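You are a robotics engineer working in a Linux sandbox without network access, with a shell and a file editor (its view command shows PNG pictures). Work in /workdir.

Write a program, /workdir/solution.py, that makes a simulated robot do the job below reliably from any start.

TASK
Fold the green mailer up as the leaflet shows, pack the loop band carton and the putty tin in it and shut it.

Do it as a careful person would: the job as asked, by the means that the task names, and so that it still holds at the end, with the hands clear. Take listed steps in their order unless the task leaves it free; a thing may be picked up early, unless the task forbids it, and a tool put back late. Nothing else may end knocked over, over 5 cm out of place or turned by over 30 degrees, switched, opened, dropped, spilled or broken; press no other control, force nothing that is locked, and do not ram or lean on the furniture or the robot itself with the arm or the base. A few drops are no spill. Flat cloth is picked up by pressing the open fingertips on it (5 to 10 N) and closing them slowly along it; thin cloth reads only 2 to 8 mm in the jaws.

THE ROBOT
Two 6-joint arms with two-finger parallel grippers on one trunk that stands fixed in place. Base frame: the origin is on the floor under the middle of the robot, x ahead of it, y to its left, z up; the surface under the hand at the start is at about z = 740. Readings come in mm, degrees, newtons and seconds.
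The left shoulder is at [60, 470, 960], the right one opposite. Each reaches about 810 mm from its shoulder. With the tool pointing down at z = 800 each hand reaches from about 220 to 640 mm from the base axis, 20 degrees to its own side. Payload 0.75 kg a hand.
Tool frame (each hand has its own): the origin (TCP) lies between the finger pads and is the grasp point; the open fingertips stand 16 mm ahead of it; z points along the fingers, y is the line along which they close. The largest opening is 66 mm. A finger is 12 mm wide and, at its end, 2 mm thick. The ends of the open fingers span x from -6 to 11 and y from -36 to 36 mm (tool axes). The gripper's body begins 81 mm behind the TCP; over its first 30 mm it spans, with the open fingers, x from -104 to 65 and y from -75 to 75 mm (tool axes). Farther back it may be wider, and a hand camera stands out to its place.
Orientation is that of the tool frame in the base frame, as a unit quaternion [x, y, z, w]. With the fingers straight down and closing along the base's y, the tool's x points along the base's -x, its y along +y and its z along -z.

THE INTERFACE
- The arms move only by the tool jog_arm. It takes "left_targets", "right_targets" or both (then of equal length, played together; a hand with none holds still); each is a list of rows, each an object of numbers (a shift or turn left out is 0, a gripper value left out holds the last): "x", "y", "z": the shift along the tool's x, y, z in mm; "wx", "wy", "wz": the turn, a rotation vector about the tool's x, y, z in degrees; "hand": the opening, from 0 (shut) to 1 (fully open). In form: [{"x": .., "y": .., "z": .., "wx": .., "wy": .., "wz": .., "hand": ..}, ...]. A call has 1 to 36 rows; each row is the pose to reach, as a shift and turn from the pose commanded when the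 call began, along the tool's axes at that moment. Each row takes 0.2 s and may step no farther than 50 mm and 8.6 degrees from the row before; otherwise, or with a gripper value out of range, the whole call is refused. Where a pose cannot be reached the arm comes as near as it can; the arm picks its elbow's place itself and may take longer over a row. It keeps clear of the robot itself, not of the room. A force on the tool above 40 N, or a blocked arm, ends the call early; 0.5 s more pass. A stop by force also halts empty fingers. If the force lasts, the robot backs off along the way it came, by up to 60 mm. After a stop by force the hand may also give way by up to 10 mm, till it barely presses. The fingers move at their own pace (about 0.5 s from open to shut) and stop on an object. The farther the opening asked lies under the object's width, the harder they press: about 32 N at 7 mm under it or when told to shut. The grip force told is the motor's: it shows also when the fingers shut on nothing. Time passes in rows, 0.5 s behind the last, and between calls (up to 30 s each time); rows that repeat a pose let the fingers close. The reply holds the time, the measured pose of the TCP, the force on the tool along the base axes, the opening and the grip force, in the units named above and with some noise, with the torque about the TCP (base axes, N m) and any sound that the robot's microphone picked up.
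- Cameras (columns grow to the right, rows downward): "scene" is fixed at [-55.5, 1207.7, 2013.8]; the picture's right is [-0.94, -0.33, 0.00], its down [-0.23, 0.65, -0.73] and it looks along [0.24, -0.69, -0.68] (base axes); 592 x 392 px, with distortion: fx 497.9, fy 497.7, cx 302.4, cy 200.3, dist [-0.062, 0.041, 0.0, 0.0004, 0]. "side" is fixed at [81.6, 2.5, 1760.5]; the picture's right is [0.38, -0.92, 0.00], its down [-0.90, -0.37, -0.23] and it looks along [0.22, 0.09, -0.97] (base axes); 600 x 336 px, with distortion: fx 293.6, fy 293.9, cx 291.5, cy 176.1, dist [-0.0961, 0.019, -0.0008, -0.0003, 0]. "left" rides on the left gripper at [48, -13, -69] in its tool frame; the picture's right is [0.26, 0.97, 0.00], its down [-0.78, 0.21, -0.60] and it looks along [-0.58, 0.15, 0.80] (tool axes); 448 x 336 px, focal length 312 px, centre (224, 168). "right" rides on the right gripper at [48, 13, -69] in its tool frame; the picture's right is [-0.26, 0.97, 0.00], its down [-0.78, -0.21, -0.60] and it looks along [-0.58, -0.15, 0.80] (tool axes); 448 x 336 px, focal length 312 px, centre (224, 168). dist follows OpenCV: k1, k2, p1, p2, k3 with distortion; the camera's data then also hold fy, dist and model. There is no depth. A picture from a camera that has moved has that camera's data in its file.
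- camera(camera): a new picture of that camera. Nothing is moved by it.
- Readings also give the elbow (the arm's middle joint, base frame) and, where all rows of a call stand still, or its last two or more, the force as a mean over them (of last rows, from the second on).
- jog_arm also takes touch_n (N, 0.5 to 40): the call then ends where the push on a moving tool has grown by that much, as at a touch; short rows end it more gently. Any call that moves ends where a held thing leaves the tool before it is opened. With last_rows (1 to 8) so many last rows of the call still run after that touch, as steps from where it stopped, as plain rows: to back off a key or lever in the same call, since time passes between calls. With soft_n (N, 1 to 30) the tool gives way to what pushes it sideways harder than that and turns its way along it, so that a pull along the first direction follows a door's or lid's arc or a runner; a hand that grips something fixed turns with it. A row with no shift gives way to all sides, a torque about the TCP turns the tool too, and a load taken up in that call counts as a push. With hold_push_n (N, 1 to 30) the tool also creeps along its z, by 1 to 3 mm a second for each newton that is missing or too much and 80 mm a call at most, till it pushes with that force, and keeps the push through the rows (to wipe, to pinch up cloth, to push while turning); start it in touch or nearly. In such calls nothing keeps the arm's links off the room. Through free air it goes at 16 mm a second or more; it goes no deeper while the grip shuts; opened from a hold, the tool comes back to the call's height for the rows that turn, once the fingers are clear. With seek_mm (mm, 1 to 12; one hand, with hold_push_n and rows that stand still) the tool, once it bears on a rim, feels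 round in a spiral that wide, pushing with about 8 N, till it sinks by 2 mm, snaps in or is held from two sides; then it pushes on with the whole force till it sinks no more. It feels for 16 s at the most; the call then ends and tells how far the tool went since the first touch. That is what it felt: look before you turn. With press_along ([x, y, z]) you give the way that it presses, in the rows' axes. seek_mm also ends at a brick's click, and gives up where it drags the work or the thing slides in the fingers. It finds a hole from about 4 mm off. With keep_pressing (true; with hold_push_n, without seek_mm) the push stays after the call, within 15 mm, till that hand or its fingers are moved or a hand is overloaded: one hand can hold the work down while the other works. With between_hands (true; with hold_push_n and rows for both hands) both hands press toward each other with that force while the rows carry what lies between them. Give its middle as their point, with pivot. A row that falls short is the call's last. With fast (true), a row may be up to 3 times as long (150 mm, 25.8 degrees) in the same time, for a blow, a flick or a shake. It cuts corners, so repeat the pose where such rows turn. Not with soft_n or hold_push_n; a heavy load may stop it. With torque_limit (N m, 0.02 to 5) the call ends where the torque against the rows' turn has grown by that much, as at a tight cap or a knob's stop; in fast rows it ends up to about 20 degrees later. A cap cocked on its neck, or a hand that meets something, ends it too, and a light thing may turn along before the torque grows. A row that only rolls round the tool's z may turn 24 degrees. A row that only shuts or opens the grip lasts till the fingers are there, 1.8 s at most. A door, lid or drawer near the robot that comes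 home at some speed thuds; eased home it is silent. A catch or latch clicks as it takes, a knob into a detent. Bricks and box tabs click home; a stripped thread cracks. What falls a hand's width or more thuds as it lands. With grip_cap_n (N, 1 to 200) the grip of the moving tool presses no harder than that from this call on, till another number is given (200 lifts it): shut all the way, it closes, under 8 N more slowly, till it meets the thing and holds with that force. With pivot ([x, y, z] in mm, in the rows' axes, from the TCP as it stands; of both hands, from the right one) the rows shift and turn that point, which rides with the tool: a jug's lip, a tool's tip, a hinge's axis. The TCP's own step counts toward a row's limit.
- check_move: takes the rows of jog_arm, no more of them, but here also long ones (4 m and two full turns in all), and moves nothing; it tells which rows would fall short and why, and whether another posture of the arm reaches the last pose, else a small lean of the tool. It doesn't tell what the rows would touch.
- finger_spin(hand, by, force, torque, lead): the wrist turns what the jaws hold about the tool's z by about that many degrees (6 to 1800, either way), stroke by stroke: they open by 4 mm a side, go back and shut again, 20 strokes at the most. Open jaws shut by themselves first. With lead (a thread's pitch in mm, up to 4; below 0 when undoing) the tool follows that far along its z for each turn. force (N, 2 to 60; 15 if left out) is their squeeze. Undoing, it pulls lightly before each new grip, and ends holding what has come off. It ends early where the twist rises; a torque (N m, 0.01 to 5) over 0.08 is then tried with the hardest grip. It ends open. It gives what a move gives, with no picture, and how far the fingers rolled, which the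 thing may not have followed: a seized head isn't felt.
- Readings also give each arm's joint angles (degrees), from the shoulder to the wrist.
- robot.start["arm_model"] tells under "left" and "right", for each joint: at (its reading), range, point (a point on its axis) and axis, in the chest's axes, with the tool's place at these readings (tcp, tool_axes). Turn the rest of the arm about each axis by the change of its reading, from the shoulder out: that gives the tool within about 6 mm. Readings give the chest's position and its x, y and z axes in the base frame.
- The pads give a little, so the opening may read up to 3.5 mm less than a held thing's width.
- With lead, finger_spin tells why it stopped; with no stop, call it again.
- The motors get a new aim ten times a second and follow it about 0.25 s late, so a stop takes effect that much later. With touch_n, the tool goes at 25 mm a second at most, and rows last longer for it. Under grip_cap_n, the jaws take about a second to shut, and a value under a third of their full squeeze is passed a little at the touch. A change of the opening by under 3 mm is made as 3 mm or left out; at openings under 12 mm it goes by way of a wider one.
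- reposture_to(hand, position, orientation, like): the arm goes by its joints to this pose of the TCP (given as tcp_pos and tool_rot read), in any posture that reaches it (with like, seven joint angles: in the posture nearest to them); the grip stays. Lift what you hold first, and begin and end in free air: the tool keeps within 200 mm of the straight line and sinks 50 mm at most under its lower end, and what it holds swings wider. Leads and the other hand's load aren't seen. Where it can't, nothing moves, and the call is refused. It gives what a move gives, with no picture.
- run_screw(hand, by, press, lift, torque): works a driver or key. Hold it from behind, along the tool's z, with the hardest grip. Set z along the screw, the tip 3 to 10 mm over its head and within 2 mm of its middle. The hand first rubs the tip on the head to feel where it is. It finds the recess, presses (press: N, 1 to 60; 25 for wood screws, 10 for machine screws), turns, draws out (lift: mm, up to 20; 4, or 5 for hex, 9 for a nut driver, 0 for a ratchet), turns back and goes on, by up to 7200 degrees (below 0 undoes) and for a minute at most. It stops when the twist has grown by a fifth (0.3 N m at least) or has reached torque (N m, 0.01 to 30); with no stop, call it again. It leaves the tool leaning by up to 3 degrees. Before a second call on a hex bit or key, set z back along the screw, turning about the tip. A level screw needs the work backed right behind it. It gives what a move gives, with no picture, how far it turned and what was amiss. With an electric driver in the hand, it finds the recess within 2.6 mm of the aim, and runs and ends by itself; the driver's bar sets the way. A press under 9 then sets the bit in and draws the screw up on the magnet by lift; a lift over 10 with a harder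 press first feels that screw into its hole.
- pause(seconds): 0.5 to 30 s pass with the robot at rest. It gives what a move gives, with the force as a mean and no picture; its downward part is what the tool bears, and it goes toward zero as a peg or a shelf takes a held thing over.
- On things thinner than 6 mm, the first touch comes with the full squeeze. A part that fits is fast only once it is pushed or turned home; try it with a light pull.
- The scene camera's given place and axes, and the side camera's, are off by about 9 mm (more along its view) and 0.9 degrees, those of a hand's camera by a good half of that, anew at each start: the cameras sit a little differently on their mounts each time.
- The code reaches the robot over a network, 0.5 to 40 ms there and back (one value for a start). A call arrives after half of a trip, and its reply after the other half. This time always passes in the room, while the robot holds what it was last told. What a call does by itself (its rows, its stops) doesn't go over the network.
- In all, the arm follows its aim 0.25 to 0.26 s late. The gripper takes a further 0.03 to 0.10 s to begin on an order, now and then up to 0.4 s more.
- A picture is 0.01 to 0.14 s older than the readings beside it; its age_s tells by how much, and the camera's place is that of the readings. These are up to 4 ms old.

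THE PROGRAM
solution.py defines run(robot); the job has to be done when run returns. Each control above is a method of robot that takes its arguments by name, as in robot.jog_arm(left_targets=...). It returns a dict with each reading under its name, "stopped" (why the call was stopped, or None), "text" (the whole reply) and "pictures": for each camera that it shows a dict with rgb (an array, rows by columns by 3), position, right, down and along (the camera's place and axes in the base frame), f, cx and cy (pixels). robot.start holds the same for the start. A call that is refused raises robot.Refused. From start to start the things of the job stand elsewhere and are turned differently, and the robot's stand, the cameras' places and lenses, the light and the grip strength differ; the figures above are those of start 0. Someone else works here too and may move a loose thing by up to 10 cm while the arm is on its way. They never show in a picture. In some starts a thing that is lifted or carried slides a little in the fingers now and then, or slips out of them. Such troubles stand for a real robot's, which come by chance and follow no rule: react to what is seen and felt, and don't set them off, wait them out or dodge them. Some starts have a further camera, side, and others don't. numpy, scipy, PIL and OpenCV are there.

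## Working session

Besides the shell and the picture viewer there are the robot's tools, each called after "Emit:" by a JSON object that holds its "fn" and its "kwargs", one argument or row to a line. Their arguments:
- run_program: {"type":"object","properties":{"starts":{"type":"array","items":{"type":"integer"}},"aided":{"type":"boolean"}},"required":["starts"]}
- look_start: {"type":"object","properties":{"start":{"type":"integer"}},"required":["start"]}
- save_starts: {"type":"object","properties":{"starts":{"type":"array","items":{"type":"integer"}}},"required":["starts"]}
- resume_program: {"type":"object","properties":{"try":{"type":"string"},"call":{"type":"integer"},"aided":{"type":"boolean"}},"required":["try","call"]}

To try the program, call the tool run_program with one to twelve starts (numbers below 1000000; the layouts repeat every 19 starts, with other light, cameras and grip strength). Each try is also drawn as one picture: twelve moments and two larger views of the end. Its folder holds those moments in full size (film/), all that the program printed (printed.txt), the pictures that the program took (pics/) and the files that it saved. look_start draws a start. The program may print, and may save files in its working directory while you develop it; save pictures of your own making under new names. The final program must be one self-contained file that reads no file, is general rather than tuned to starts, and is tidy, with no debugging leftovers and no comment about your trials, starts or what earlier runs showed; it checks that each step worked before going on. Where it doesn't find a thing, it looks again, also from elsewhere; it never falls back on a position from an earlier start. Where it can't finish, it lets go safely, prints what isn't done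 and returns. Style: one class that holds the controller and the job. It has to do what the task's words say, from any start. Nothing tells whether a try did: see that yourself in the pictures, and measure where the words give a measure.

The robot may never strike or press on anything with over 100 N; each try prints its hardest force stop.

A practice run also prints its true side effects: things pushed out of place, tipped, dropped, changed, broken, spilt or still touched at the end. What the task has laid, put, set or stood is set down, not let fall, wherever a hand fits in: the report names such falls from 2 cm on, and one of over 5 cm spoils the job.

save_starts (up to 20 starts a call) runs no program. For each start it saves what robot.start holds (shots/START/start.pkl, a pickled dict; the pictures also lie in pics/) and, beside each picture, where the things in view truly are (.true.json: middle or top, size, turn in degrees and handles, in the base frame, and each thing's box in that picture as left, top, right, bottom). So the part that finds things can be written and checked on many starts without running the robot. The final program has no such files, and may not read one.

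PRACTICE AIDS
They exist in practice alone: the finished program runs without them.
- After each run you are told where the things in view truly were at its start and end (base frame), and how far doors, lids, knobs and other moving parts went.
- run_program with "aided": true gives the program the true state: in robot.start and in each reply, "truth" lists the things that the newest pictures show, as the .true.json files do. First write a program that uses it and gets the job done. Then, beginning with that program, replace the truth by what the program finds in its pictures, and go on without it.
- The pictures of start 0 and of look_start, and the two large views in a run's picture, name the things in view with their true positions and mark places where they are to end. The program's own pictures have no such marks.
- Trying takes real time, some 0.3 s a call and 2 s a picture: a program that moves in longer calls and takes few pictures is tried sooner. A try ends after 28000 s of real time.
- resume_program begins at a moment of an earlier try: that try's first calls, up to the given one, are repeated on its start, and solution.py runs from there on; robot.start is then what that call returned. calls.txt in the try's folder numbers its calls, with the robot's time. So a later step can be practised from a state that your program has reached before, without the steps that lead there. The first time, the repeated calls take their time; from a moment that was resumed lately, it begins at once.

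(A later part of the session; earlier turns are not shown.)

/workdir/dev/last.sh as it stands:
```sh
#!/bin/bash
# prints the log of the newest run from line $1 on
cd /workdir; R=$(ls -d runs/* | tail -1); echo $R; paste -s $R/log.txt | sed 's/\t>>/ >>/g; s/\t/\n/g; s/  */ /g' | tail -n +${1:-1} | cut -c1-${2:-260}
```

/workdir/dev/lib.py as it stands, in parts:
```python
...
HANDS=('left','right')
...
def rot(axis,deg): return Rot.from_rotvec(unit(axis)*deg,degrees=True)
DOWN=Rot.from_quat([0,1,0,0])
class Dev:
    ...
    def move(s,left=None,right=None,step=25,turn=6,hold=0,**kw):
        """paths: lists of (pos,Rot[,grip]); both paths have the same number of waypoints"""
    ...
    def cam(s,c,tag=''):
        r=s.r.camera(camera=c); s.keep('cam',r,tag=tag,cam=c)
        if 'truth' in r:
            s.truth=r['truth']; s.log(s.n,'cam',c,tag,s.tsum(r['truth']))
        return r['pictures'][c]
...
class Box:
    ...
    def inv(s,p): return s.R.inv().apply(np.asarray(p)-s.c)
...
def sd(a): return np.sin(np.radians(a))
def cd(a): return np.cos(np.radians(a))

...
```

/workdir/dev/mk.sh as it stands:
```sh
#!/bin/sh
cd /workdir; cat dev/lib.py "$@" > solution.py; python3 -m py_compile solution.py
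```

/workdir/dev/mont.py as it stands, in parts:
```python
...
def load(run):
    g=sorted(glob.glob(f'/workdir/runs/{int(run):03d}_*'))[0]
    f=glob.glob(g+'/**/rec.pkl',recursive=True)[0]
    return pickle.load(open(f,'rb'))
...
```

View /workdir/dev/a.png

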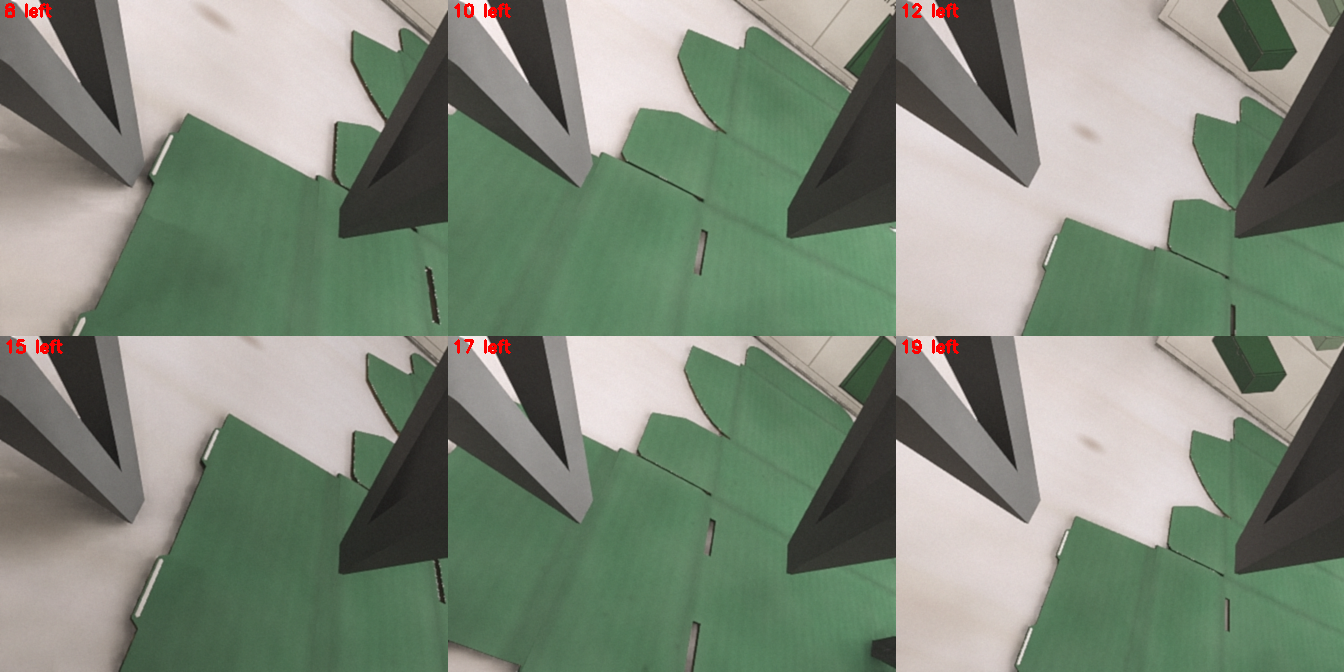

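```bash
cd /workdir
cat > dev/kin.py <<'EOF'
SIDE={'left':1,'right':-1}
UPPER=np.array([60.,0,300.]); FORE=300.; HANDL=199.7
def _ry(a): c,s=np.cos(a),np.sin(a); return np.array([[c,0,s],[0,1,0],[-s,0,c]])
def _rz(a): c,s=np.cos(a),np.sin(a); return np.array([[c,-s,0],[s,c,0],[0,0,1]])
def fk(h,q,jac=False):
    """q: six angles in rad (as read, without the dummy third)"""
    s=SIDE[h]; S=np.array([60.,470.*s,960.])
    A=_rz(-s*q[0]); B=A@_ry(q[1]); E=S+B@UPPER; C=B@_ry(q[2]); W=E+C[:,2]*FORE
    D=C@_rz(-s*q[3]); F=D@_ry(q[4]); R=F@_rz(-s*q[5]); p=W+R[:,2]*HANDL
    if not jac: return p,R
    ax=np.array([-s*A[:,2],A[:,1],A[:,1],-s*C[:,2],D[:,1],-s*R[:,2]]); pt=np.array([S,S,E,W,W,W])
    return p,R,np.vstack([np.cross(ax,p-pt).T,ax.T]),pt
def ik(h,p,R,near=None):
    s=SIDE[h]; W=np.asarray(p)-R[:,2]*HANDL-[60.,470.*s,960.]
    psi=np.arctan2(W[1],W[0]); r=np.hypot(W[0],W[1]); L=np.hypot(r,W[2]); a=np.hypot(UPPER[0],UPPER[2]); off=np.arctan2(UPPER[0],UPPER[2])
    c=(L*L-a*a-FORE**2)/(2*a*FORE)
    if c>1: return None
    bend=np.arccos(max(c,-1)); t1=np.arctan2(r,W[2])-np.arctan2(FORE*np.sin(bend),a+FORE*np.cos(bend))
    q1=t1-off; q2=bend+off
    M=(_rz(psi)@_ry(q1+q2)).T@R
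    sols=[]
    for g in (1,-1):
        q4=g*np.arccos(np.clip(M[2,2],-1,1)); q3=np.arctan2(g*M[1,2],g*M[0,2]); q5=np.arctan2(g*M[2,1],-g*M[2,0])
        sols.append(np.array([-s*psi,q1,q2,-s*q3,q4,-s*q5]))
    if near is None: return sols[0]
    return min(sols,key=lambda q:np.abs(q-near).sum())
QMIN=np.radians([-175,-104,2,-175,-105,-175]); QMAX=np.radians([175,70,178,175,126,175])
def qread(r,h): return np.radians(np.delete(r[h+'_joint angles'],2))
EOF
cat > dev/e4.py <<'EOF'
def main(d):
    B=d.B; d.verbose=False
    rng=np.random.default_rng(int(abs(B.c[0]*7+B.c[1])))
    park={'left':([330,430,1000],DOWN,1.0),'right':([330,-430,1000],DOWN,1.0)}
    d.move(**park); d.cam('scene'); d.cam('side')
    for h in HANDS:
        s=SIDE[h]; k=0; qprev=None
        while k<22:
            p=B.p(rng.uniform(-80,120),s*rng.uniform(-100,260),rng.uniform(60,220))
            az=rng.uniform(0,360); tl=rng.uniform(0,55); yaw=rng.uniform(-120,120)
            R=rot([cd(az),sd(az),0],tl)*rot([0,0,1],yaw)*DOWN; M=R.as_matrix()
            q=ik(h,p,M)
            if q is None or (q<QMIN+0.3).any() or (q>QMAX-0.15).any() or q[2]<0.5 or q[4]<0.3 or abs(q[3])>1.9 or abs(q[5])>2.4: continue
            pts=p+np.array([[x,y,z] for x in(-110,70) for y in(-75,75) for z in(-81,-200)])@M.T
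            if pts[:,0].min()<190 or pts[:,0].max()>600 or pts[:,2].min()<800: continue
            c=p+M@[48,-13*s,-69]; al=M@[-0.58,0.15*s,0.8]
            if al[2]>-0.5: continue
            hit=B.inv(c+al*(740-c[2])/al[2])
            if not(-60<hit[0]<220 and abs(hit[1])<150): continue
            if qprev is not None and np.abs(q-qprev).max()>1.6: continue
            q0=ik(h,d.cmd[h][0],d.cmd[h][1].as_matrix())
            path=[]
            for t in np.linspace(0,1,9)[1:]:
                pp,RR=fk(h,q0+(q-q0)*t); pp[2]=max(pp[2],800); path.append((pp,Rot.from_matrix(RR),1.0))
            d.move(**{h:path},step=40,turn=8,hold=3); d.cam(h)
            if k%3==0:
                for j in range(2):
                    pp=p+rng.normal(0,8,3); RR=Rot.from_rotvec(rng.normal(0,0.04,3))*R
                    d.move(**{h:(pp,RR,1.0)},step=8,turn=3,hold=3); d.cam(h)
            qprev=q; k+=1
        q0=ik(h,d.cmd[h][0],d.cmd[h][1].as_matrix()); q=ik(h,park[h][0],DOWN.as_matrix())
        d.move(**{h:[(fk(h,q0+(q-q0)*t)[0],Rot.from_matrix(fk(h,q0+(q-q0)*t)[1]),1.0) for t in np.linspace(0,1,9)[1:]]},step=40,turn=8)
        for g in (0.75,0.5,0.25,0.0,1.0):
            d.move(**{h:(*d.cmd[h],g)},hold=3); d.cam(h,'grip')
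EOF
dev/mk.sh dev/kin.py dev/e4.py; python3 - <<'EOF'
exec(open('/workdir/dev/lib.py').read()); exec(open('/workdir/dev/kin.py').read())
for s in (0,5,13):
    d=pickle.load(open(f'/workdir/shots/{s}/start.pkl','rb'))
    for h in HANDS:
        m=d['arm_model'][h]; q=np.radians(np.delete(m['at'],2)); p,R=fk(h,q)
        print((p-m['tcp']-[0,0,960]).round(2),(p-d[h+'_tcp_pos']).round(2),np.abs(R.T-m['tool_axes']).max().round(4),np.degrees(ik(h,p,R)-q).round(3))
EOF
```

```text
[ 0.24 -0.32 -0.05] [ 0.04 -0.12 -0.25] 0.0009 [ 0. -0.  0. -0.  0.  0.]
[ 0.1   0.34 -0.25] [ 0.2   0.44 -0.25] 0.0009 [-0. -0.  0.  0. -0. -0.]
[ 0.29 -0.3   0.03] [ 0.29 -0.2   0.13] 0.0008 [-0. -0. -0. -0.  0.  0.]
[ 0.14  0.38 -0.18] [ 0.24  0.28 -0.08] 0.0008 [0. 0. 0. 0. 0. 0.]
[ 0.21 -0.36 -0.01] [ 0.21 -0.26 -0.01] 0.0008 [ 0. -0. -0. -0.  0. -0.]
[ 0.26 -0.28  0.08] [ 0.66 -0.28 -0.12] 0.0008 [ 0.  0.  0. -0. -0.  0.]
```

Emit:
{"fn": "run_program", "kwargs": {
  "starts": [16,3],
  "aided": true
}}

```text
start 16: the program ran to its end; ended at 231 s after 177 calls; force stops 0; side effects: none; picture: runs/010_start16/film.png
truly, at the start (base frame, mm): green mailer middle [311.0, -11.0, 741.0], turned -88.0 degrees; loop band carton middle [234.0, 358.0, 749.0], turned -5.0 degrees; green mailer inside top [315.0, -11.0, 743.0], turned -88.0 degrees; putty tin middle [430.0, -255.0, 749.0], turned 87.0 degrees; green mailer right outer wall middle [314.0, -141.0, 741.0], turned to 0.0 degrees (shut 90.0, open 0.0); green mailer right back ear middle [406.0, -131.0, 741.0], turned to 0.0 degrees (shut 90.0, open 0.0); green mailer right wall top middle [315.0, -176.0, 741.0], turned to 0.0 degrees (shut 90.0, open 0.0); green mailer back wall middle [404.0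, -8.0, 741.0], turned to -0.0 degrees (shut 90.0, open 0.0); green mailer right inner wall middle [316.0, -210.0, 741.0], turned to 0.0 degrees (shut 90.0, open 0.0); green mailer right front ear middle [222.0, -136.0, 741.0], turned to -0.0 degrees (shut 90.0, open 0.0); green mailer front wall middle [218.0, -13.0, 741.0], turned to 0.0 degrees (shut 90.0, open 0.0); green mailer left outer wall middle [307.0, 119.0, 741.0], turned to 0.0 degrees (shut 90.0, open 0.0); green mailer left wall top middle [306.0, 154.0, 741.0], turned to 0.0 degrees (shut 90.0, open 0.0); green mailer left back ear middle [399.0, 114.0, 741.0], turned to 0.0 degrees (shut 90.0, open 0.0); green mailer left inner wall middle [305.0, 188.0, 741.0], turned to 0.0 degrees (shut 90.0, open 0.0); green mailer right lid wing middle [499.0, -116.0, 741.0], turned to 0.0 degrees (shut 90.0, open 0.0)
truly, at the end (base frame, mm): green mailer middle [310.0, -9.0, 741.0], turned -89.0 degrees; loop band carton middle [234.0, 358.0, 749.0], turned -5.0 degrees; green mailer inside top [314.0, -9.0, 743.0], turned -89.0 degrees; putty tin middle [430.0, -255.0, 749.0], turned 87.0 degrees; thumb nut middle [400.0, 425.0, 747.0], turned 180.0 degrees; thumb nut middle [400.0, 485.0, 747.0], turned 180.0 degrees; thumb nut middle [460.0, 425.0, 747.0], turned 180.0 degrees; thumb nut middle [460.0, 485.0, 747.0], turned 180.0 degrees; cover rail middle [430.0, 554.0, 744.0], turned 0.0 degrees; cover rail middle [430.0, 610.0, 744.0], turned 0.0 degrees; green mailer right inner wall middle [315.0, -208.0, 741.0], turned to 0.0 degrees (shut 90.0, open 0.0); green mailer left inner wall middle [305.0, 190.0, 741.0], turned to 0.0 degrees (shut 90.0, open 0.0); green mailer right wall top middle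 [314.0, -174.0, 741.0], turned to 0.0 degrees (shut 90.0, open 0.0); green mailer left wall top middle [306.0, 156.0, 741.0], turned to 0.0 degrees (shut 90.0, open 0.0); green mailer right outer wall middle [313.0, -139.0, 741.0], turned to -0.0 degrees (shut 90.0, open 0.0); green mailer right back ear middle [405.0, -129.0, 741.0], turned to 0.0 degrees (shut 90.0, open 0.0)
truly, parts that move: green mailer right outer wall turns from 90 (shut) to 0 (open) degrees: 0 at the start, 0 to 0 on the way, -0 at the end; green mailer right back ear turns from 90 (shut) to 0 (open) degrees: 0 at the start, 0 to 0 on the way, 0 at the end; green mailer right wall top turns from 90 (shut) to 0 (open) degrees: 0 at the start, 0 to 0 on the way, 0 at the end; green mailer back wall turns from 90 (shut) to 0 (open) degrees: -0 at the start, -0 to -0 on the way, 0 at the end; green mailer right inner wall turns from 90 (shut) to 0 (open) degrees: 0 at the start, 0 to 0 on the way, 0 at the end; green mailer right front ear turns from 90 (shut) to 0 (open) degrees: -0 at the start, -0 to -0 on the way, -0 at the end; green mailer front wall turns from 90 (shut) to 0 (open) degrees: 0 at the start, 0 to 0 on the way, 0 at the end; green mailer left outer wall turns from 90 (shut) to 0 (open) degrees: 0 at the start, 0 to 0 on the way, -0 at the end

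start 3: the program ran to its end; ended at 234 s after 177 calls; force stops 0; side effects: none; picture: runs/010_start3/film.png
truly, at the start (base frame, mm): green mailer middle [319.0, 31.0, 741.0], turned -70.0 degrees; loop band carton middle [475.0, 318.0, 749.0], turned -75.0 degrees; green mailer inside top [323.0, 32.0, 743.0], turned -70.0 degrees; putty tin middle [238.0, -265.0, 749.0], turned -142.0 degrees; green mailer right front ear middle [274.0, -115.0, 741.0], turned to -0.0 degrees (shut 90.0, open 0.0); green mailer front wall middle [232.0, -1.0, 741.0], turned to 0.0 degrees (shut 90.0, open 0.0); green mailer right outer wall middle [363.0, -91.0, 741.0], turned to 0.0 degrees (shut 90.0, open 0.0); green mailer right wall top middle [375.0, -124.0, 741.0], turned to 0.0 degrees (shut 90.0, open 0.0); green mailer right inner wall middle [387.0, -156.0, 741.0], turned to 0.0 degrees (shut 90.0, open 0.0); green mailer right back ear middle [447.0, -53.0, 741.0], turned to 0.0 degrees (shut 90.0, open 0.0); green mailer back wall middle [406.0, 63.0, 741.0], turned to -0.0 degrees (shut 90.0, open 0.0); green mailer left outer wall middle [274.0, 153.0, 741.0], turned to 0.0 degrees (shut 90.0, open 0.0); green mailer left back ear middle [363.0, 177.0, 741.0], turned to 0.0 degrees (shut 90.0, open 0.0); green mailer left wall top middle [262.0, 186.0, 741.0], turned to 0.0 degrees (shut 90.0, open 0.0); green mailer left front ear middle [191.0, 115.0, 741.0], turned to -0.0 degrees (shut 90.0, open 0.0); green mailer left inner wall middle [251.0, 218.0, 741.0], turned to 0.0 degrees (shut 90.0, open 0.0)
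truly, at the end (base frame, mm): green mailer middle [319.0, 31.0, 741.0], turned -70.0 degrees; loop band carton middle [475.0, 318.0, 749.0], turned -75.0 degrees; green mailer inside top [323.0, 32.0, 743.0], turned -70.0 degrees; putty tin middle [238.0, -265.0, 749.0], turned -142.0 degrees; thumb nut middle [400.0, 475.0, 747.0], turned 180.0 degrees; thumb nut middle [400.0, 535.0, 747.0], turned 180.0 degrees; thumb nut middle [460.0, 475.0, 747.0], turned 180.0 degrees; thumb nut middle [460.0, 535.0, 747.0], turned 180.0 degrees; cover rail middle [430.0, 604.0, 744.0], turned 0.0 degrees; green mailer left inner wall middle [251.0, 218.0, 741.0], turned to 0.0 degrees (shut 90.0, open 0.0); green mailer left wall top middle [262.0, 186.0, 741.0], turned to 0.0 degrees (shut 90.0, open 0.0); green mailer left back ear middle [363.0, 177.0, 741.0], turned to 0.0 degrees (shut 90.0, open 0.0); cover rail middle [430.0, 660.0, 744.0], turned 0.0 degrees; green mailer left lid wing middle [455.0, 198.0, 741.0], turned to 0.0 degrees (shut 90.0, open 0.0); green mailer right inner wall middle [387.0, -156.0, 741.0], turned to 0.0 degrees (shut 90.0, open 0.0); green mailer left outer wall middle [274.0, 153.0, 741.0], turned to 0.0 degrees (shut 90.0, open 0.0)
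truly, parts that move: green mailer right front ear turns from 90 (shut) to 0 (open) degrees: -0 at the start, -0 to -0 on the way, -0 at the end; green mailer front wall turns from 90 (shut) to 0 (open) degrees: 0 at the start, 0 to 0 on the way, 0 at the end; green mailer right outer wall turns from 90 (shut) to 0 (open) degrees: 0 at the start, 0 to 0 on the way, 0 at the end; green mailer right wall top turns from 90 (shut) to 0 (open) degrees: 0 at the start, 0 to 0 on the way, 0 at the end; green mailer right inner wall turns from 90 (shut) to 0 (open) degrees: 0 at the start, 0 to 0 on the way, 0 at the end; green mailer right back ear turns from 90 (shut) to 0 (open) degrees: 0 at the start, 0 to 0 on the way, 0 at the end; green mailer back wall turns from 90 (shut) to 0 (open) degrees: -0 at the start, -0 to -0 on the way, -0 at the end; green mailer left outer wall turns from 90 (shut) to 0 (open) degrees: 0 at the start, 0 to 0 on the way, 0 at the end
```

```bash
cd /workdir && sed -i "s|g=sorted(glob.glob(f'/workdir/runs/{int(run):03d}_\*'))\[0\]|run=str(run); n,_,st=run.partition(':'); g=sorted(glob.glob(f'/workdir/runs/{int(n):03d}_start{st or \"*\"}'))[0]|" dev/mont.py && cat > dev/common.py <<'EOF'
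import sys; sys.path.insert(0,'/workdir/dev')
exec(open('/workdir/dev/lib.py').read()); exec(open('/workdir/dev/kin.py').read())
from mont import load
np.set_printoptions(precision=2,suppress=True,linewidth=200)
EOF
cat > dev/fit1.py <<'EOF'
from common import *
ims=[]
for run in ('10:16','10:3'):
  rec=load(run)
  for h in HANDS:
    E=[];T=[];DQ=[];Q=[]; prev=None
    for r in rec:
        if r['kind']!='move': continue
        s=r['reply']; q=qread(s,h); qc=ik(h,r['cmd'][h][0],Rot.from_quat(r['cmd'][h][1]).as_matrix(),q)
        if prev is not None and np.abs(qc-prev).max()>1e-3:
            p,R,J,_=fk(h,q,True); J=J.copy(); J[:3]/=1000
            T.append(J.T@np.r_[s[h+'_ft_force'],s[h+'_wrist_torque']]); E.append(np.degrees(qc-q)); DQ.append(np.degrees(qc-prev)); Q.append(q)
        prev=qc
    E,T,DQ=map(np.array,(E,T,DQ))
    print(run,h,len(E))
    row=[]
    for j in range(6):
        A=np.c_[np.radians(E[:,j]),np.ones(len(E))]; c=np.linalg.lstsq(A,T[:,j],rcond=None)[0]
        pos=DQ[:,j]>3; neg=DQ[:,j]<-3
        print('  j',j,'kp %.0f off %.2f res %.2f'%(*c,np.std(T[:,j]-A@c)),' lag+ %.2f(%.2f) lag- %.2f(%.2f)'%(np.median(E[pos,j]),E[pos,j].std(),np.median(E[neg,j]),E[neg,j].std()),' tau+ %.2f tau- %.2f'%(np.median(T[pos,j]),np.median(T[neg,j])))
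        im=np.full((200,260,3),255,np.uint8); cv2.line(im,(130,0),(130,200),(200,200,200)); cv2.line(im,(0,100),(260,100),(200,200,200))
        for e,dq in zip(E[:,j],DQ[:,j]): cv2.circle(im,(int(130+np.sign(dq)*np.log1p(abs(dq))*28),int(100-e*60)),2,(0,0,255),-1)
        row.append(im)
    ims.append(np.hstack(row))
cv2.imwrite('dev/a.png',np.vstack(ims))
EOF
python3 dev/fit1.py
```

```text
10:16 left 39
  j 0 kp 43 off 0.16 res 0.88  lag+ 0.04(0.07) lag- -0.03(0.10)  tau+ 0.13 tau- 0.34
  j 1 kp 28 off 0.60 res 1.08  lag+ 0.24(0.18) lag- -1.11(0.39)  tau+ 0.92 tau- 0.11
  j 2 kp -286 off 1.80 res 2.59  lag+ 0.67(0.29) lag- 0.04(0.28)  tau+ -3.35 tau- 4.05
  j 3 kp -24 off -0.04 res 0.26  lag+ 0.12(0.23) lag- -0.07(0.17)  tau+ -0.09 tau- 0.00
  j 4 kp 192 off 1.15 res 2.67  lag+ -0.18(0.24) lag- -0.50(0.22)  tau+ 2.55 tau- -1.98
  j 5 kp -3 off -0.01 res 0.04  lag+ 0.15(0.23) lag- -0.35(0.14)  tau+ -0.02 tau- 0.02
10:16 right 39
  j 0 kp -43 off 0.18 res 0.65  lag+ 0.16(0.11) lag- -0.07(0.33)  tau+ 0.07 tau- 0.32
  j 1 kp -10 off 0.53 res 0.92  lag+ 0.73(0.59) lag- -0.73(0.49)  tau+ 0.66 tau- 0.36
  j 2 kp -108 off 0.49 res 2.99  lag+ 0.29(0.51) lag- -0.15(0.80)  tau+ -3.35 tau- 3.49
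  j 3 kp -7 off -0.05 res 0.23  lag+ -0.20(0.52) lag- -0.69(0.44)  tau+ -0.17 tau- 0.06
  j 4 kp 52 off 0.31 res 2.32  lag+ -0.11(0.41) lag- -0.37(0.27)  tau+ 2.17 tau- -1.68
  j 5 kp -1 off -0.00 res 0.05  lag+ 0.18(0.43) lag- -0.05(0.29)  tau+ -0.01 tau- 0.02
10:3 left 39
  j 0 kp 103 off 0.08 res 0.68  lag+ 0.02(0.10) lag- -0.05(0.14)  tau+ 0.08 tau- 0.08
  j 1 kp 24 off 0.72 res 1.15  lag+ 0.06(0.31) lag- -1.11(0.42)  tau+ 1.17 tau- 0.14
  j 2 kp -206 off 1.71 res 3.17  lag+ 0.61(0.28) lag- 0.08(0.59)  tau+ -3.68 tau- 4.09
  j 3 kp -12 off 0.01 res 0.20  lag+ -0.01(0.32) lag- -0.23(0.19)  tau+ -0.12 tau- 0.13
  j 4 kp 73 off 0.75 res 2.79  lag+ -0.06(0.30) lag- -0.36(0.34)  tau+ 3.01 tau- -2.04
  j 5 kp -3 off -0.01 res 0.05  lag+ 0.28(0.22) lag- -0.16(0.22)  tau+ -0.04 tau- 0.01
10:3 right 39
  j 0 kp -58 off 0.31 res 0.89  lag+ 0.04(0.15) lag- -0.06(0.11)  tau+ 0.33 tau- -0.33
  j 1 kp -15 off 0.65 res 1.32  lag+ 0.17(0.19) lag- -1.17(0.33)  tau+ 1.23 tau- 0.16
  j 2 kp -269 off 1.50 res 2.44  lag+ 0.56(0.25) lag- -0.08(0.42)  tau+ -3.77 tau- 4.09
  j 3 kp -11 off -0.14 res 0.23  lag+ -0.00(0.24) lag- -0.39(0.24)  tau+ -0.23 tau- 0.01
  j 4 kp -7 off 0.11 res 2.48  lag+ 0.05(0.27) lag- -0.39(0.20)  tau+ 0.03 tau- -1.31
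  j 5 kp -1 off 0.01 res 0.06  lag+ 0.27(0.25) lag- -0.01(0.20)  tau+ -0.01 tau- 0.03
```

View /workdir/dev/a.png

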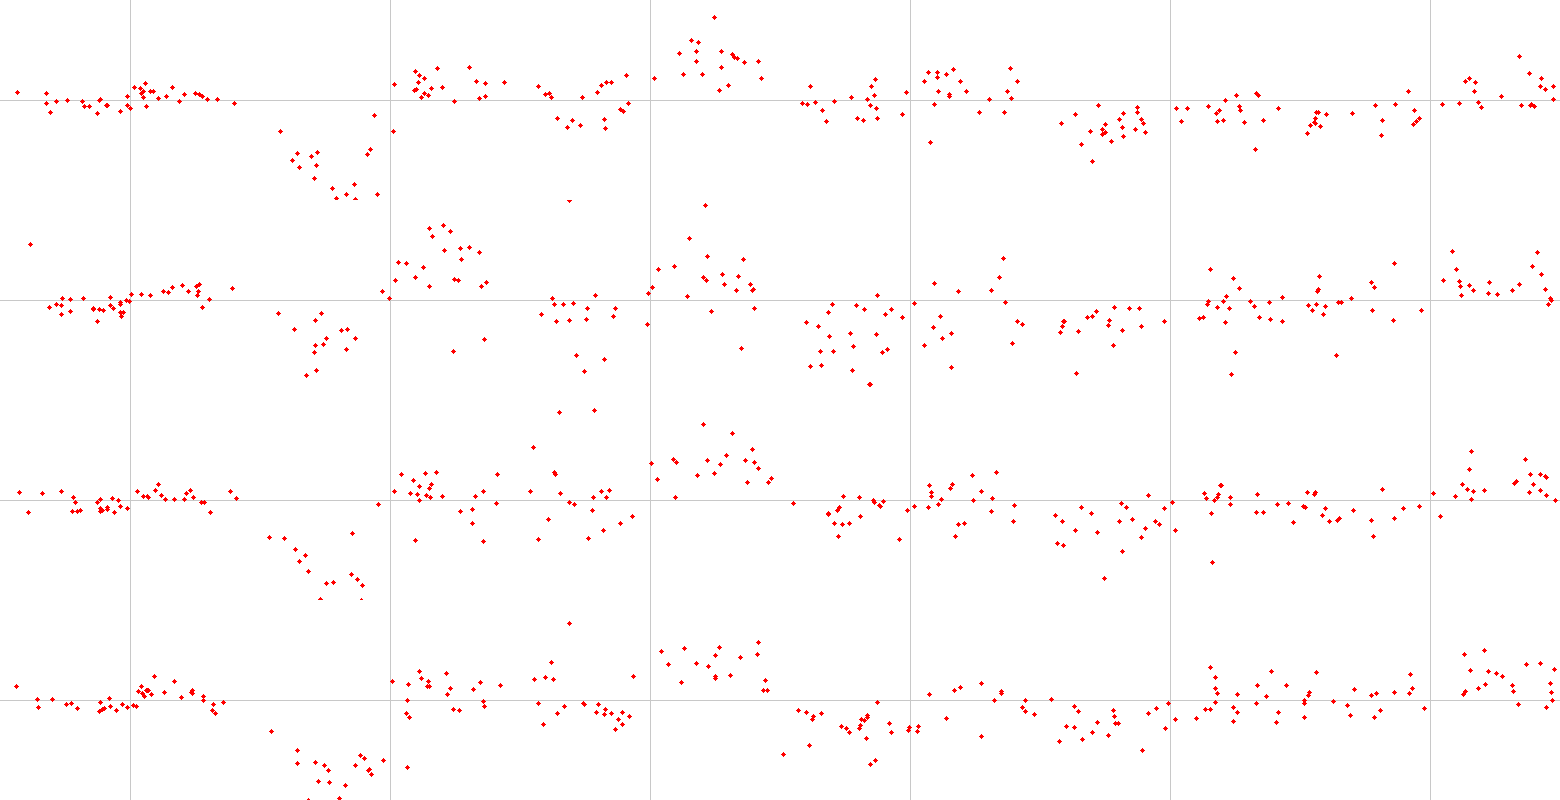

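```bash
cd /workdir && cat > dev/vis0.py <<'EOF'
from scipy import ndimage
from scipy.optimize import least_squares
HALF=[(-114.5,0),(-117,6.5),(-124.5,10),(-124.5,95),(-123,95),(-123,130),(-110,151),(-64.5,151),(-64.5,95),(-61.5,98.3),(-61.5,161.3),(-58,161.3),(-58,230),(-45,230),(-43,233.5),(-22,233.5),(-20,230),
(20,230),(22,233.5),(43,233.5),(45,230),(58,230),(58,161.3),(61.5,161.3),(61.5,98.3),(64.5,95),(64.5,151),(110,151),(123,130),(123,95),(124.5,95),(124.5,87.2),(127,87.2),(131,102),(152,123),(183,139),(219,139),(238,87.2),(244,87.2),(244,83),(285,83),(296,78),(301,67),(301,0)]
def outline(half=None):
    H=np.array(HALF if half is None else half,float); return np.vstack([H,(H*[1,-1])[::-1][1:-1]])
def sample(poly,step):
    P=[];N=[]
    for a,b in zip(poly,np.roll(poly,-1,0)):
        L=np.linalg.norm(b-a)
        if L<6: continue
        n=max(1,int((L-4)/step)); t=(2+(np.arange(n)+.5)/n*(L-4))/L
        P.append(a+t[:,None]*(b-a)); e=(b-a)/L; N.append(np.tile([-e[1],e[0]],(n,1)))
    return np.vstack(P),np.vstack(N)
def green(rgb):
    f=rgb.astype(np.float32); f=cv2.GaussianBlur(f,(0,0),0.7)
    return (f[...,1]-0.5*(f[...,0]+f[...,2]))/(f.sum(-1)/3+12)
def campose(p):
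    M=np.array([p['right'],p['down'],p['along']]).T; U,_,V=np.linalg.svd(M); return np.array(p['position'],float),U@V
def project(p,c,M,P):
    d=(P-c)@M; z=np.maximum(d[...,2],1.); x=d[...,0]/z; y=d[...,1]/z
    if 'dist' in p:
        k1,k2,p1,p2,k3=p['dist']; r=np.minimum(x*x+y*y,3); g=1+k1*r+k2*r*r+k3*r**3
        x,y=x*g+2*p1*x*y+p2*(r+2*x*x),y*g+p1*(r+2*y*y)+2*p2*x*y
    return np.stack([p['f']*x+p['cx'],p.get('fy',p['f'])*y+p['cy']],-1)
def bil(im,q): return ndimage.map_coordinates(im,[q[...,1],q[...,0]],order=1,mode='nearest')
def fit_flat(p,c,M,free,half=None,ranges=(40,30,20,12,8,5,3,3),dbg=None):
    """camera pose (c,M) in the mailer frame refined on the outline"""
    P,N=sample(outline(half),3.); G=green(p['rgb']); H,W=G.shape
    lum=p['rgb'].astype(np.float32).mean(-1)
    g0=np.percentile(G[free&(G>0.15)],50) if (free&(G>0.15)).sum()>500 else 0.4
    P3=np.c_[P,np.full(len(P),3.)]; N3=np.c_[N,np.zeros(len(P))]
    c0,M0=c.copy(),M.copy(); x=np.zeros(6); piv=c0+M0[:,2]*60
    def pose(x):
        Rm=Rot.from_rotvec(x[3:]/200).as_matrix(); return piv+Rm@(c0-piv)+x[:3],Rm@M0
    for rg in ranges:
        c,M=pose(x); q=project(p,c,M,P3); n=project(p,c,M,P3+N3*.5)-q
        t=project(p,c,M,P3+np.c_[-N[:,1],N[:,0],np.zeros(len(P))]*.5)-q; nn=np.c_[-t[:,1],t[:,0]]; nn*=np.sign((nn*n).sum(1))[:,None]; nn/=np.linalg.norm(nn,axis=1)[:,None]+1e-9
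        ok=(q[:,0]>3)&(q[:,0]<W-4)&(q[:,1]>3)&(q[:,1]<H-4)&((P3-c)@M[:,2]>30)
        s=np.arange(-rg-2,rg+2.01,0.5); Q=q[:,None]+s[None,:,None]*nn[:,None]
        g=bil(G,Q)/g0; fr=bil(free.astype(np.float32),Q)>0.99
        inside=(Q[...,0]>0)&(Q[...,0]<W-1)&(Q[...,1]>0)&(Q[...,1]<H-1); fr&=inside
        cross=(g[:,:-1]>=.5)&(g[:,1:]<.5)&fr[:,:-1]&fr[:,1:]
        cross[:,:4]=False; cross[:,-4:]=False
        cross[:,4:-4]&=(g[:,:-9]>.6)&(g[:,9:]<.35)&fr[:,9:]&fr[:,:-9]
        cost=np.where(cross,np.abs(s[:-1])[None],1e3); k=cost.argmin(1); ok&=cost.min(1)<1e3
        i=np.arange(len(q)); sub=s[k]+0.5*(g[i,k]-.5)/(g[i,k]-g[i,k+1]+1e-9)
        tgt=(q+sub[:,None]*nn)[ok]
        if ok.sum()<15: return None
        def res(x):
            c,M=pose(x); return np.r_[((project(p,c,M,P3[ok])-tgt)*nn[ok]).sum(1),x*(0.02*rg/3)]
        r=least_squares(res,x,loss='cauchy',f_scale=max(0.5,rg/4)); x=r.x
    c,M=pose(x); e=r.fun[:-6]; J=r.jac
    return dict(c=c,M=M,n=int(ok.sum()),inl=float((np.abs(e)<1).mean()),rms=float(np.sqrt(np.mean(np.minimum(e*e,1)))),P=P[ok],N=N[ok],e=e,tgt=tgt,nn=nn[ok],sd=np.sqrt(np.diag(np.linalg.inv(J.T@J))))
EOF
cat > dev/fit2.py <<'EOF'
from common import *
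exec(open('/workdir/dev/vis0.py').read())
out=[]; acc=np.zeros((960,1040,3)); wt=np.zeros((960,1040))
V,U=np.meshgrid(np.arange(260,-260,-.5),np.arange(330,-150,-.5)); G3=np.stack([U,V,U*0+3],-1)
for run in ('10:16','10:3'):
    rec=load(run)
    for h in HANDS:
        rs=[r for r in rec if r['kind']=='cam' and r['cam']==h and r['tag']=='']
        st=np.array([r['reply']['pictures'][h]['rgb'].astype(np.float32) for r in rs])
        gg=np.array([green(s) for s in st]); lum=st.mean(-1)
        fing=(np.percentile(gg,85,axis=0)<0.15)&(np.percentile(lum,85,axis=0)<190)&(np.percentile(lum,30,axis=0)<120)
        fing=cv2.morphologyEx(fing.astype(np.uint8),cv2.MORPH_OPEN,np.ones((3,3),np.uint8))
        free=cv2.dilate(fing,np.ones((7,7),np.uint8))==0
        cv2.imwrite(f'dev/free_{h}.png',free*255)
        for r in rs:
            p=r['reply']['pictures'][h]; B=Box(r['reply']['truth']); c,M=campose(p); Rb=B.R.as_matrix()
            f=fit_flat(p,B.inv(c),Rb.T@M,free)
            if f is None: print(run,h,r['n'],'none'); continue
            f.update(run=run,h=h,k=r['n'],B=(B.c,Rb),state=r['state'],p=p,free=free); out.append(f)
            if f['inl']>0.7 and f['n']>100:
                q=project(p,f['c'],f['M'],G3).astype(np.float32); im=cv2.remap(p['rgb'],q[...,0],q[...,1],cv2.INTER_CUBIC)
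                d=G3-f['c']; dist=np.linalg.norm(d,axis=-1)
                w=cv2.remap(free.astype(np.float32),q[...,0],q[...,1],cv2.INTER_NEAREST)*(d@f['M'][:,2]>20)*(200/dist)**6*(f['c'][2]/dist)**6
                acc+=im*w[...,None]; wt+=w
    print(run,[(f['n'],round(f['inl'],2)) for f in out if f['run']==run])
pickle.dump(out,open('dev/flat.pkl','wb'))
im=(acc/(wt[...,None]+1e-12)).astype(np.uint8)[:,:,::-1].copy(); cv2.imwrite('dev/mosaic.png',im)
im=cv2.resize(im[:,:560],None,fx=1.6,fy=1.6,interpolation=cv2.INTER_CUBIC); O=outline()
cv2.polylines(im,[(np.c_[(260-O[:,1])*2+.5,(330-O[:,0])*2+.5]*1.6*16-8).astype(np.int32)],True,(0,0,255),1,cv2.LINE_AA,4)
cv2.imwrite('dev/a.png',im)
EOF
cd dev && cd .. && PYTHONPATH=dev python3 dev/fit2.py
```

```text
Traceback (most recent call last):
  File "/workdir/dev/fit2.py", line 1, in <module>
    from common import *
  File "/workdir/dev/common.py", line 2, in <module>
    exec(open('/workdir/dev/lib.py').read()); exec(open('/workdir/dev/kin.py').read())
    ~~~~^^^^^^^^^^^^^^^^^^^^^^^^^^^^^^^^^^^^
  File "<string>", line 2, in <module>
ModuleNotFoundError: No module named 'cv2'
```

View /workdir/dev/a.png

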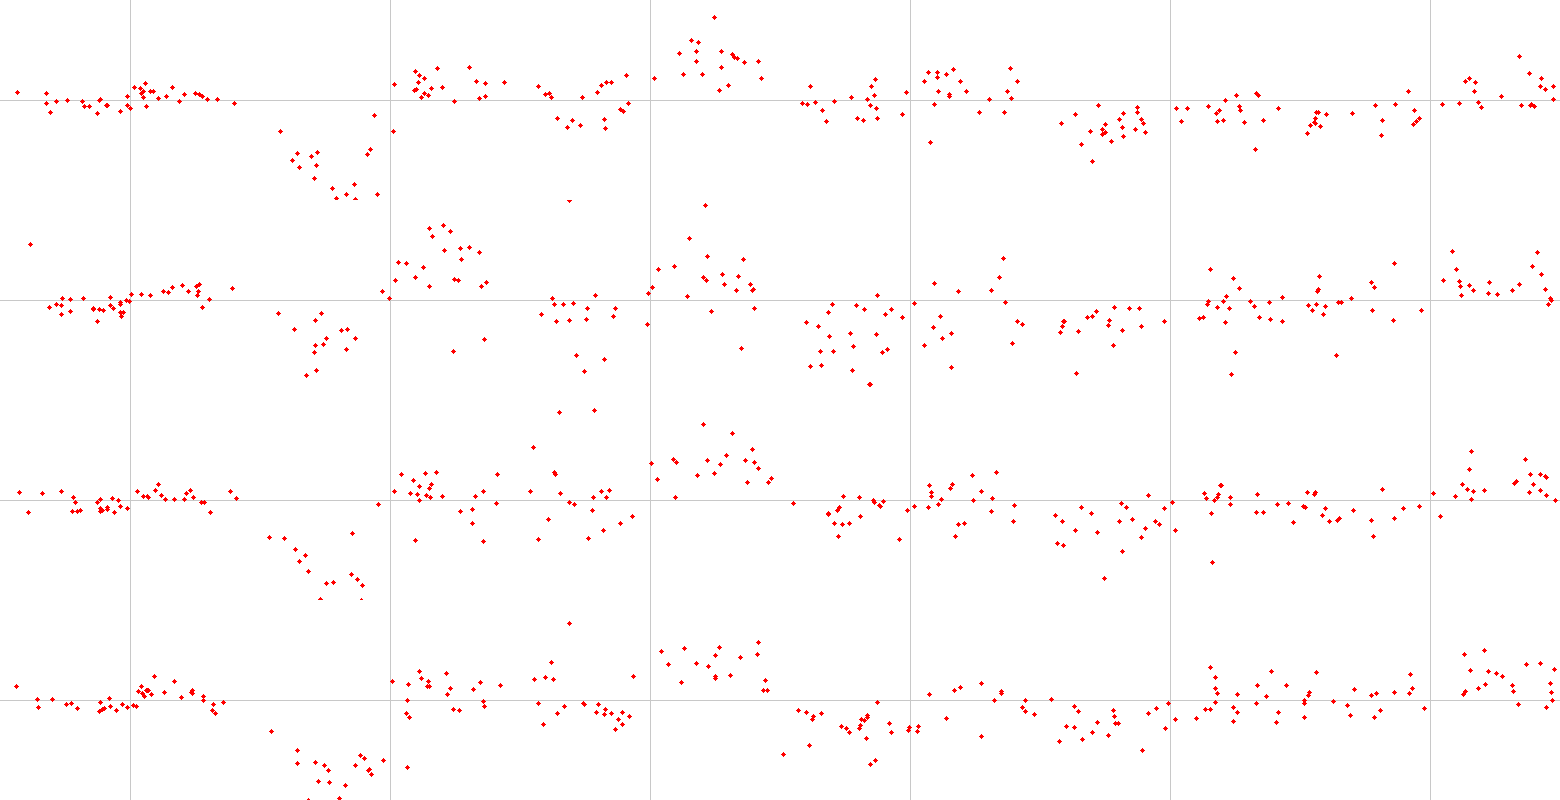

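```bash
cd /workdir && time python3 dev/fit2.py
```

```text
10:16 left 73 none
10:16 [(138, 0.86), (139, 0.8), (133, 0.83), (53, 0.72), (69, 0.88), (125, 0.82), (78, 0.87), (116, 0.83), (177, 0.81), (99, 0.8), (109, 0.61), (88, 0.61), (104, 0.66), (128, 0.77), (47, 0.94), (58, 0.67), (64, 0.73), (54, 0.7), (231, 0.79), (224, 0.75), (117, 0.73), (113, 0.75), (114, 0.75), (169, 0.7), (106, 0.67), (139, 0.74), (146, 0.75), (146, 0.75), (158, 0.71), (218, 0.61), (107, 0.83), (112, 0.79), (114, 0.82), (102, 0.76), (183, 0.69), (187, 0.71), (171, 0.77), (228, 0.67), (261, 0.69), (131, 0.66), (209, 0.7), (73, 0.79), (65, 0.68), (54, 0.61), (60, 0.77), (188, 0.72), (25, 0.76), (89, 0.74), (95, 0.84), (95, 0.8), (132, 0.69), (99, 0.67), (119, 0.64), (133, 0.67), (94, 0.71), (176, 0.76), (105, 0.8), (81, 0.75), (72, 0.71), (75, 0.77), (136, 0.82), (161, 0.68), (156, 0.72), (165, 0.75), (154, 0.69), (156, 0.79), (48, 0.77), (183, 0.8), (156, 0.83), (175, 0.81), (159, 0.7), (181, 0.73), (113, 0.73), (138, 0.64), (124, 0.73)]
10:3 left 53 none
10:3 [(193, 0.73), (197, 0.77), (208, 0.65), (131, 0.61), (98, 0.58), (112, 0.68), (86, 0.74), (135, 0.75), (166, 0.77), (70, 0.96), (101, 0.72), (106, 0.79), (96, 0.73), (250, 0.75), (103, 0.74), (170, 0.81), (160, 0.78), (176, 0.76), (153, 0.73), (152, 0.68), (157, 0.75), (166, 0.8), (149, 0.78), (144, 0.74), (168, 0.72), (165, 0.76), (172, 0.72), (162, 0.82), (228, 0.77), (78, 0.63), (95, 0.68), (72, 0.76), (72, 0.88), (85, 0.66), (59, 0.85), (59, 0.83), (68, 0.87), (175, 0.85), (191, 0.76), (186, 0.75), (154, 0.77), (123, 0.66), (94, 0.62), (80, 0.85), (84, 0.81), (102, 0.78), (127, 0.7), (176, 0.78), (170, 0.77), (180, 0.79), (132, 0.8), (166, 0.64), (115, 0.63), (96, 0.65), (117, 0.68), (141, 0.7), (110, 0.89), (226, 0.81), (235, 0.8), (242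, 0.76), (209, 0.81), (177, 0.72), (175, 0.69), (164, 0.73), (178, 0.7), (218, 0.67), (114, 0.62), (173, 0.77), (183, 0.76), (171, 0.78), (213, 0.72), (219, 0.75), (49, 0.88), (63, 0.92), (45, 0.93)][ WARN:0@1.252] global loadsave.cpp:1063 imwrite_ Unsupported depth image for selected encoder is fallbacked to CV_8U.

real	0m23.144s
user	0m22.286s
sys	0m1.249s
```

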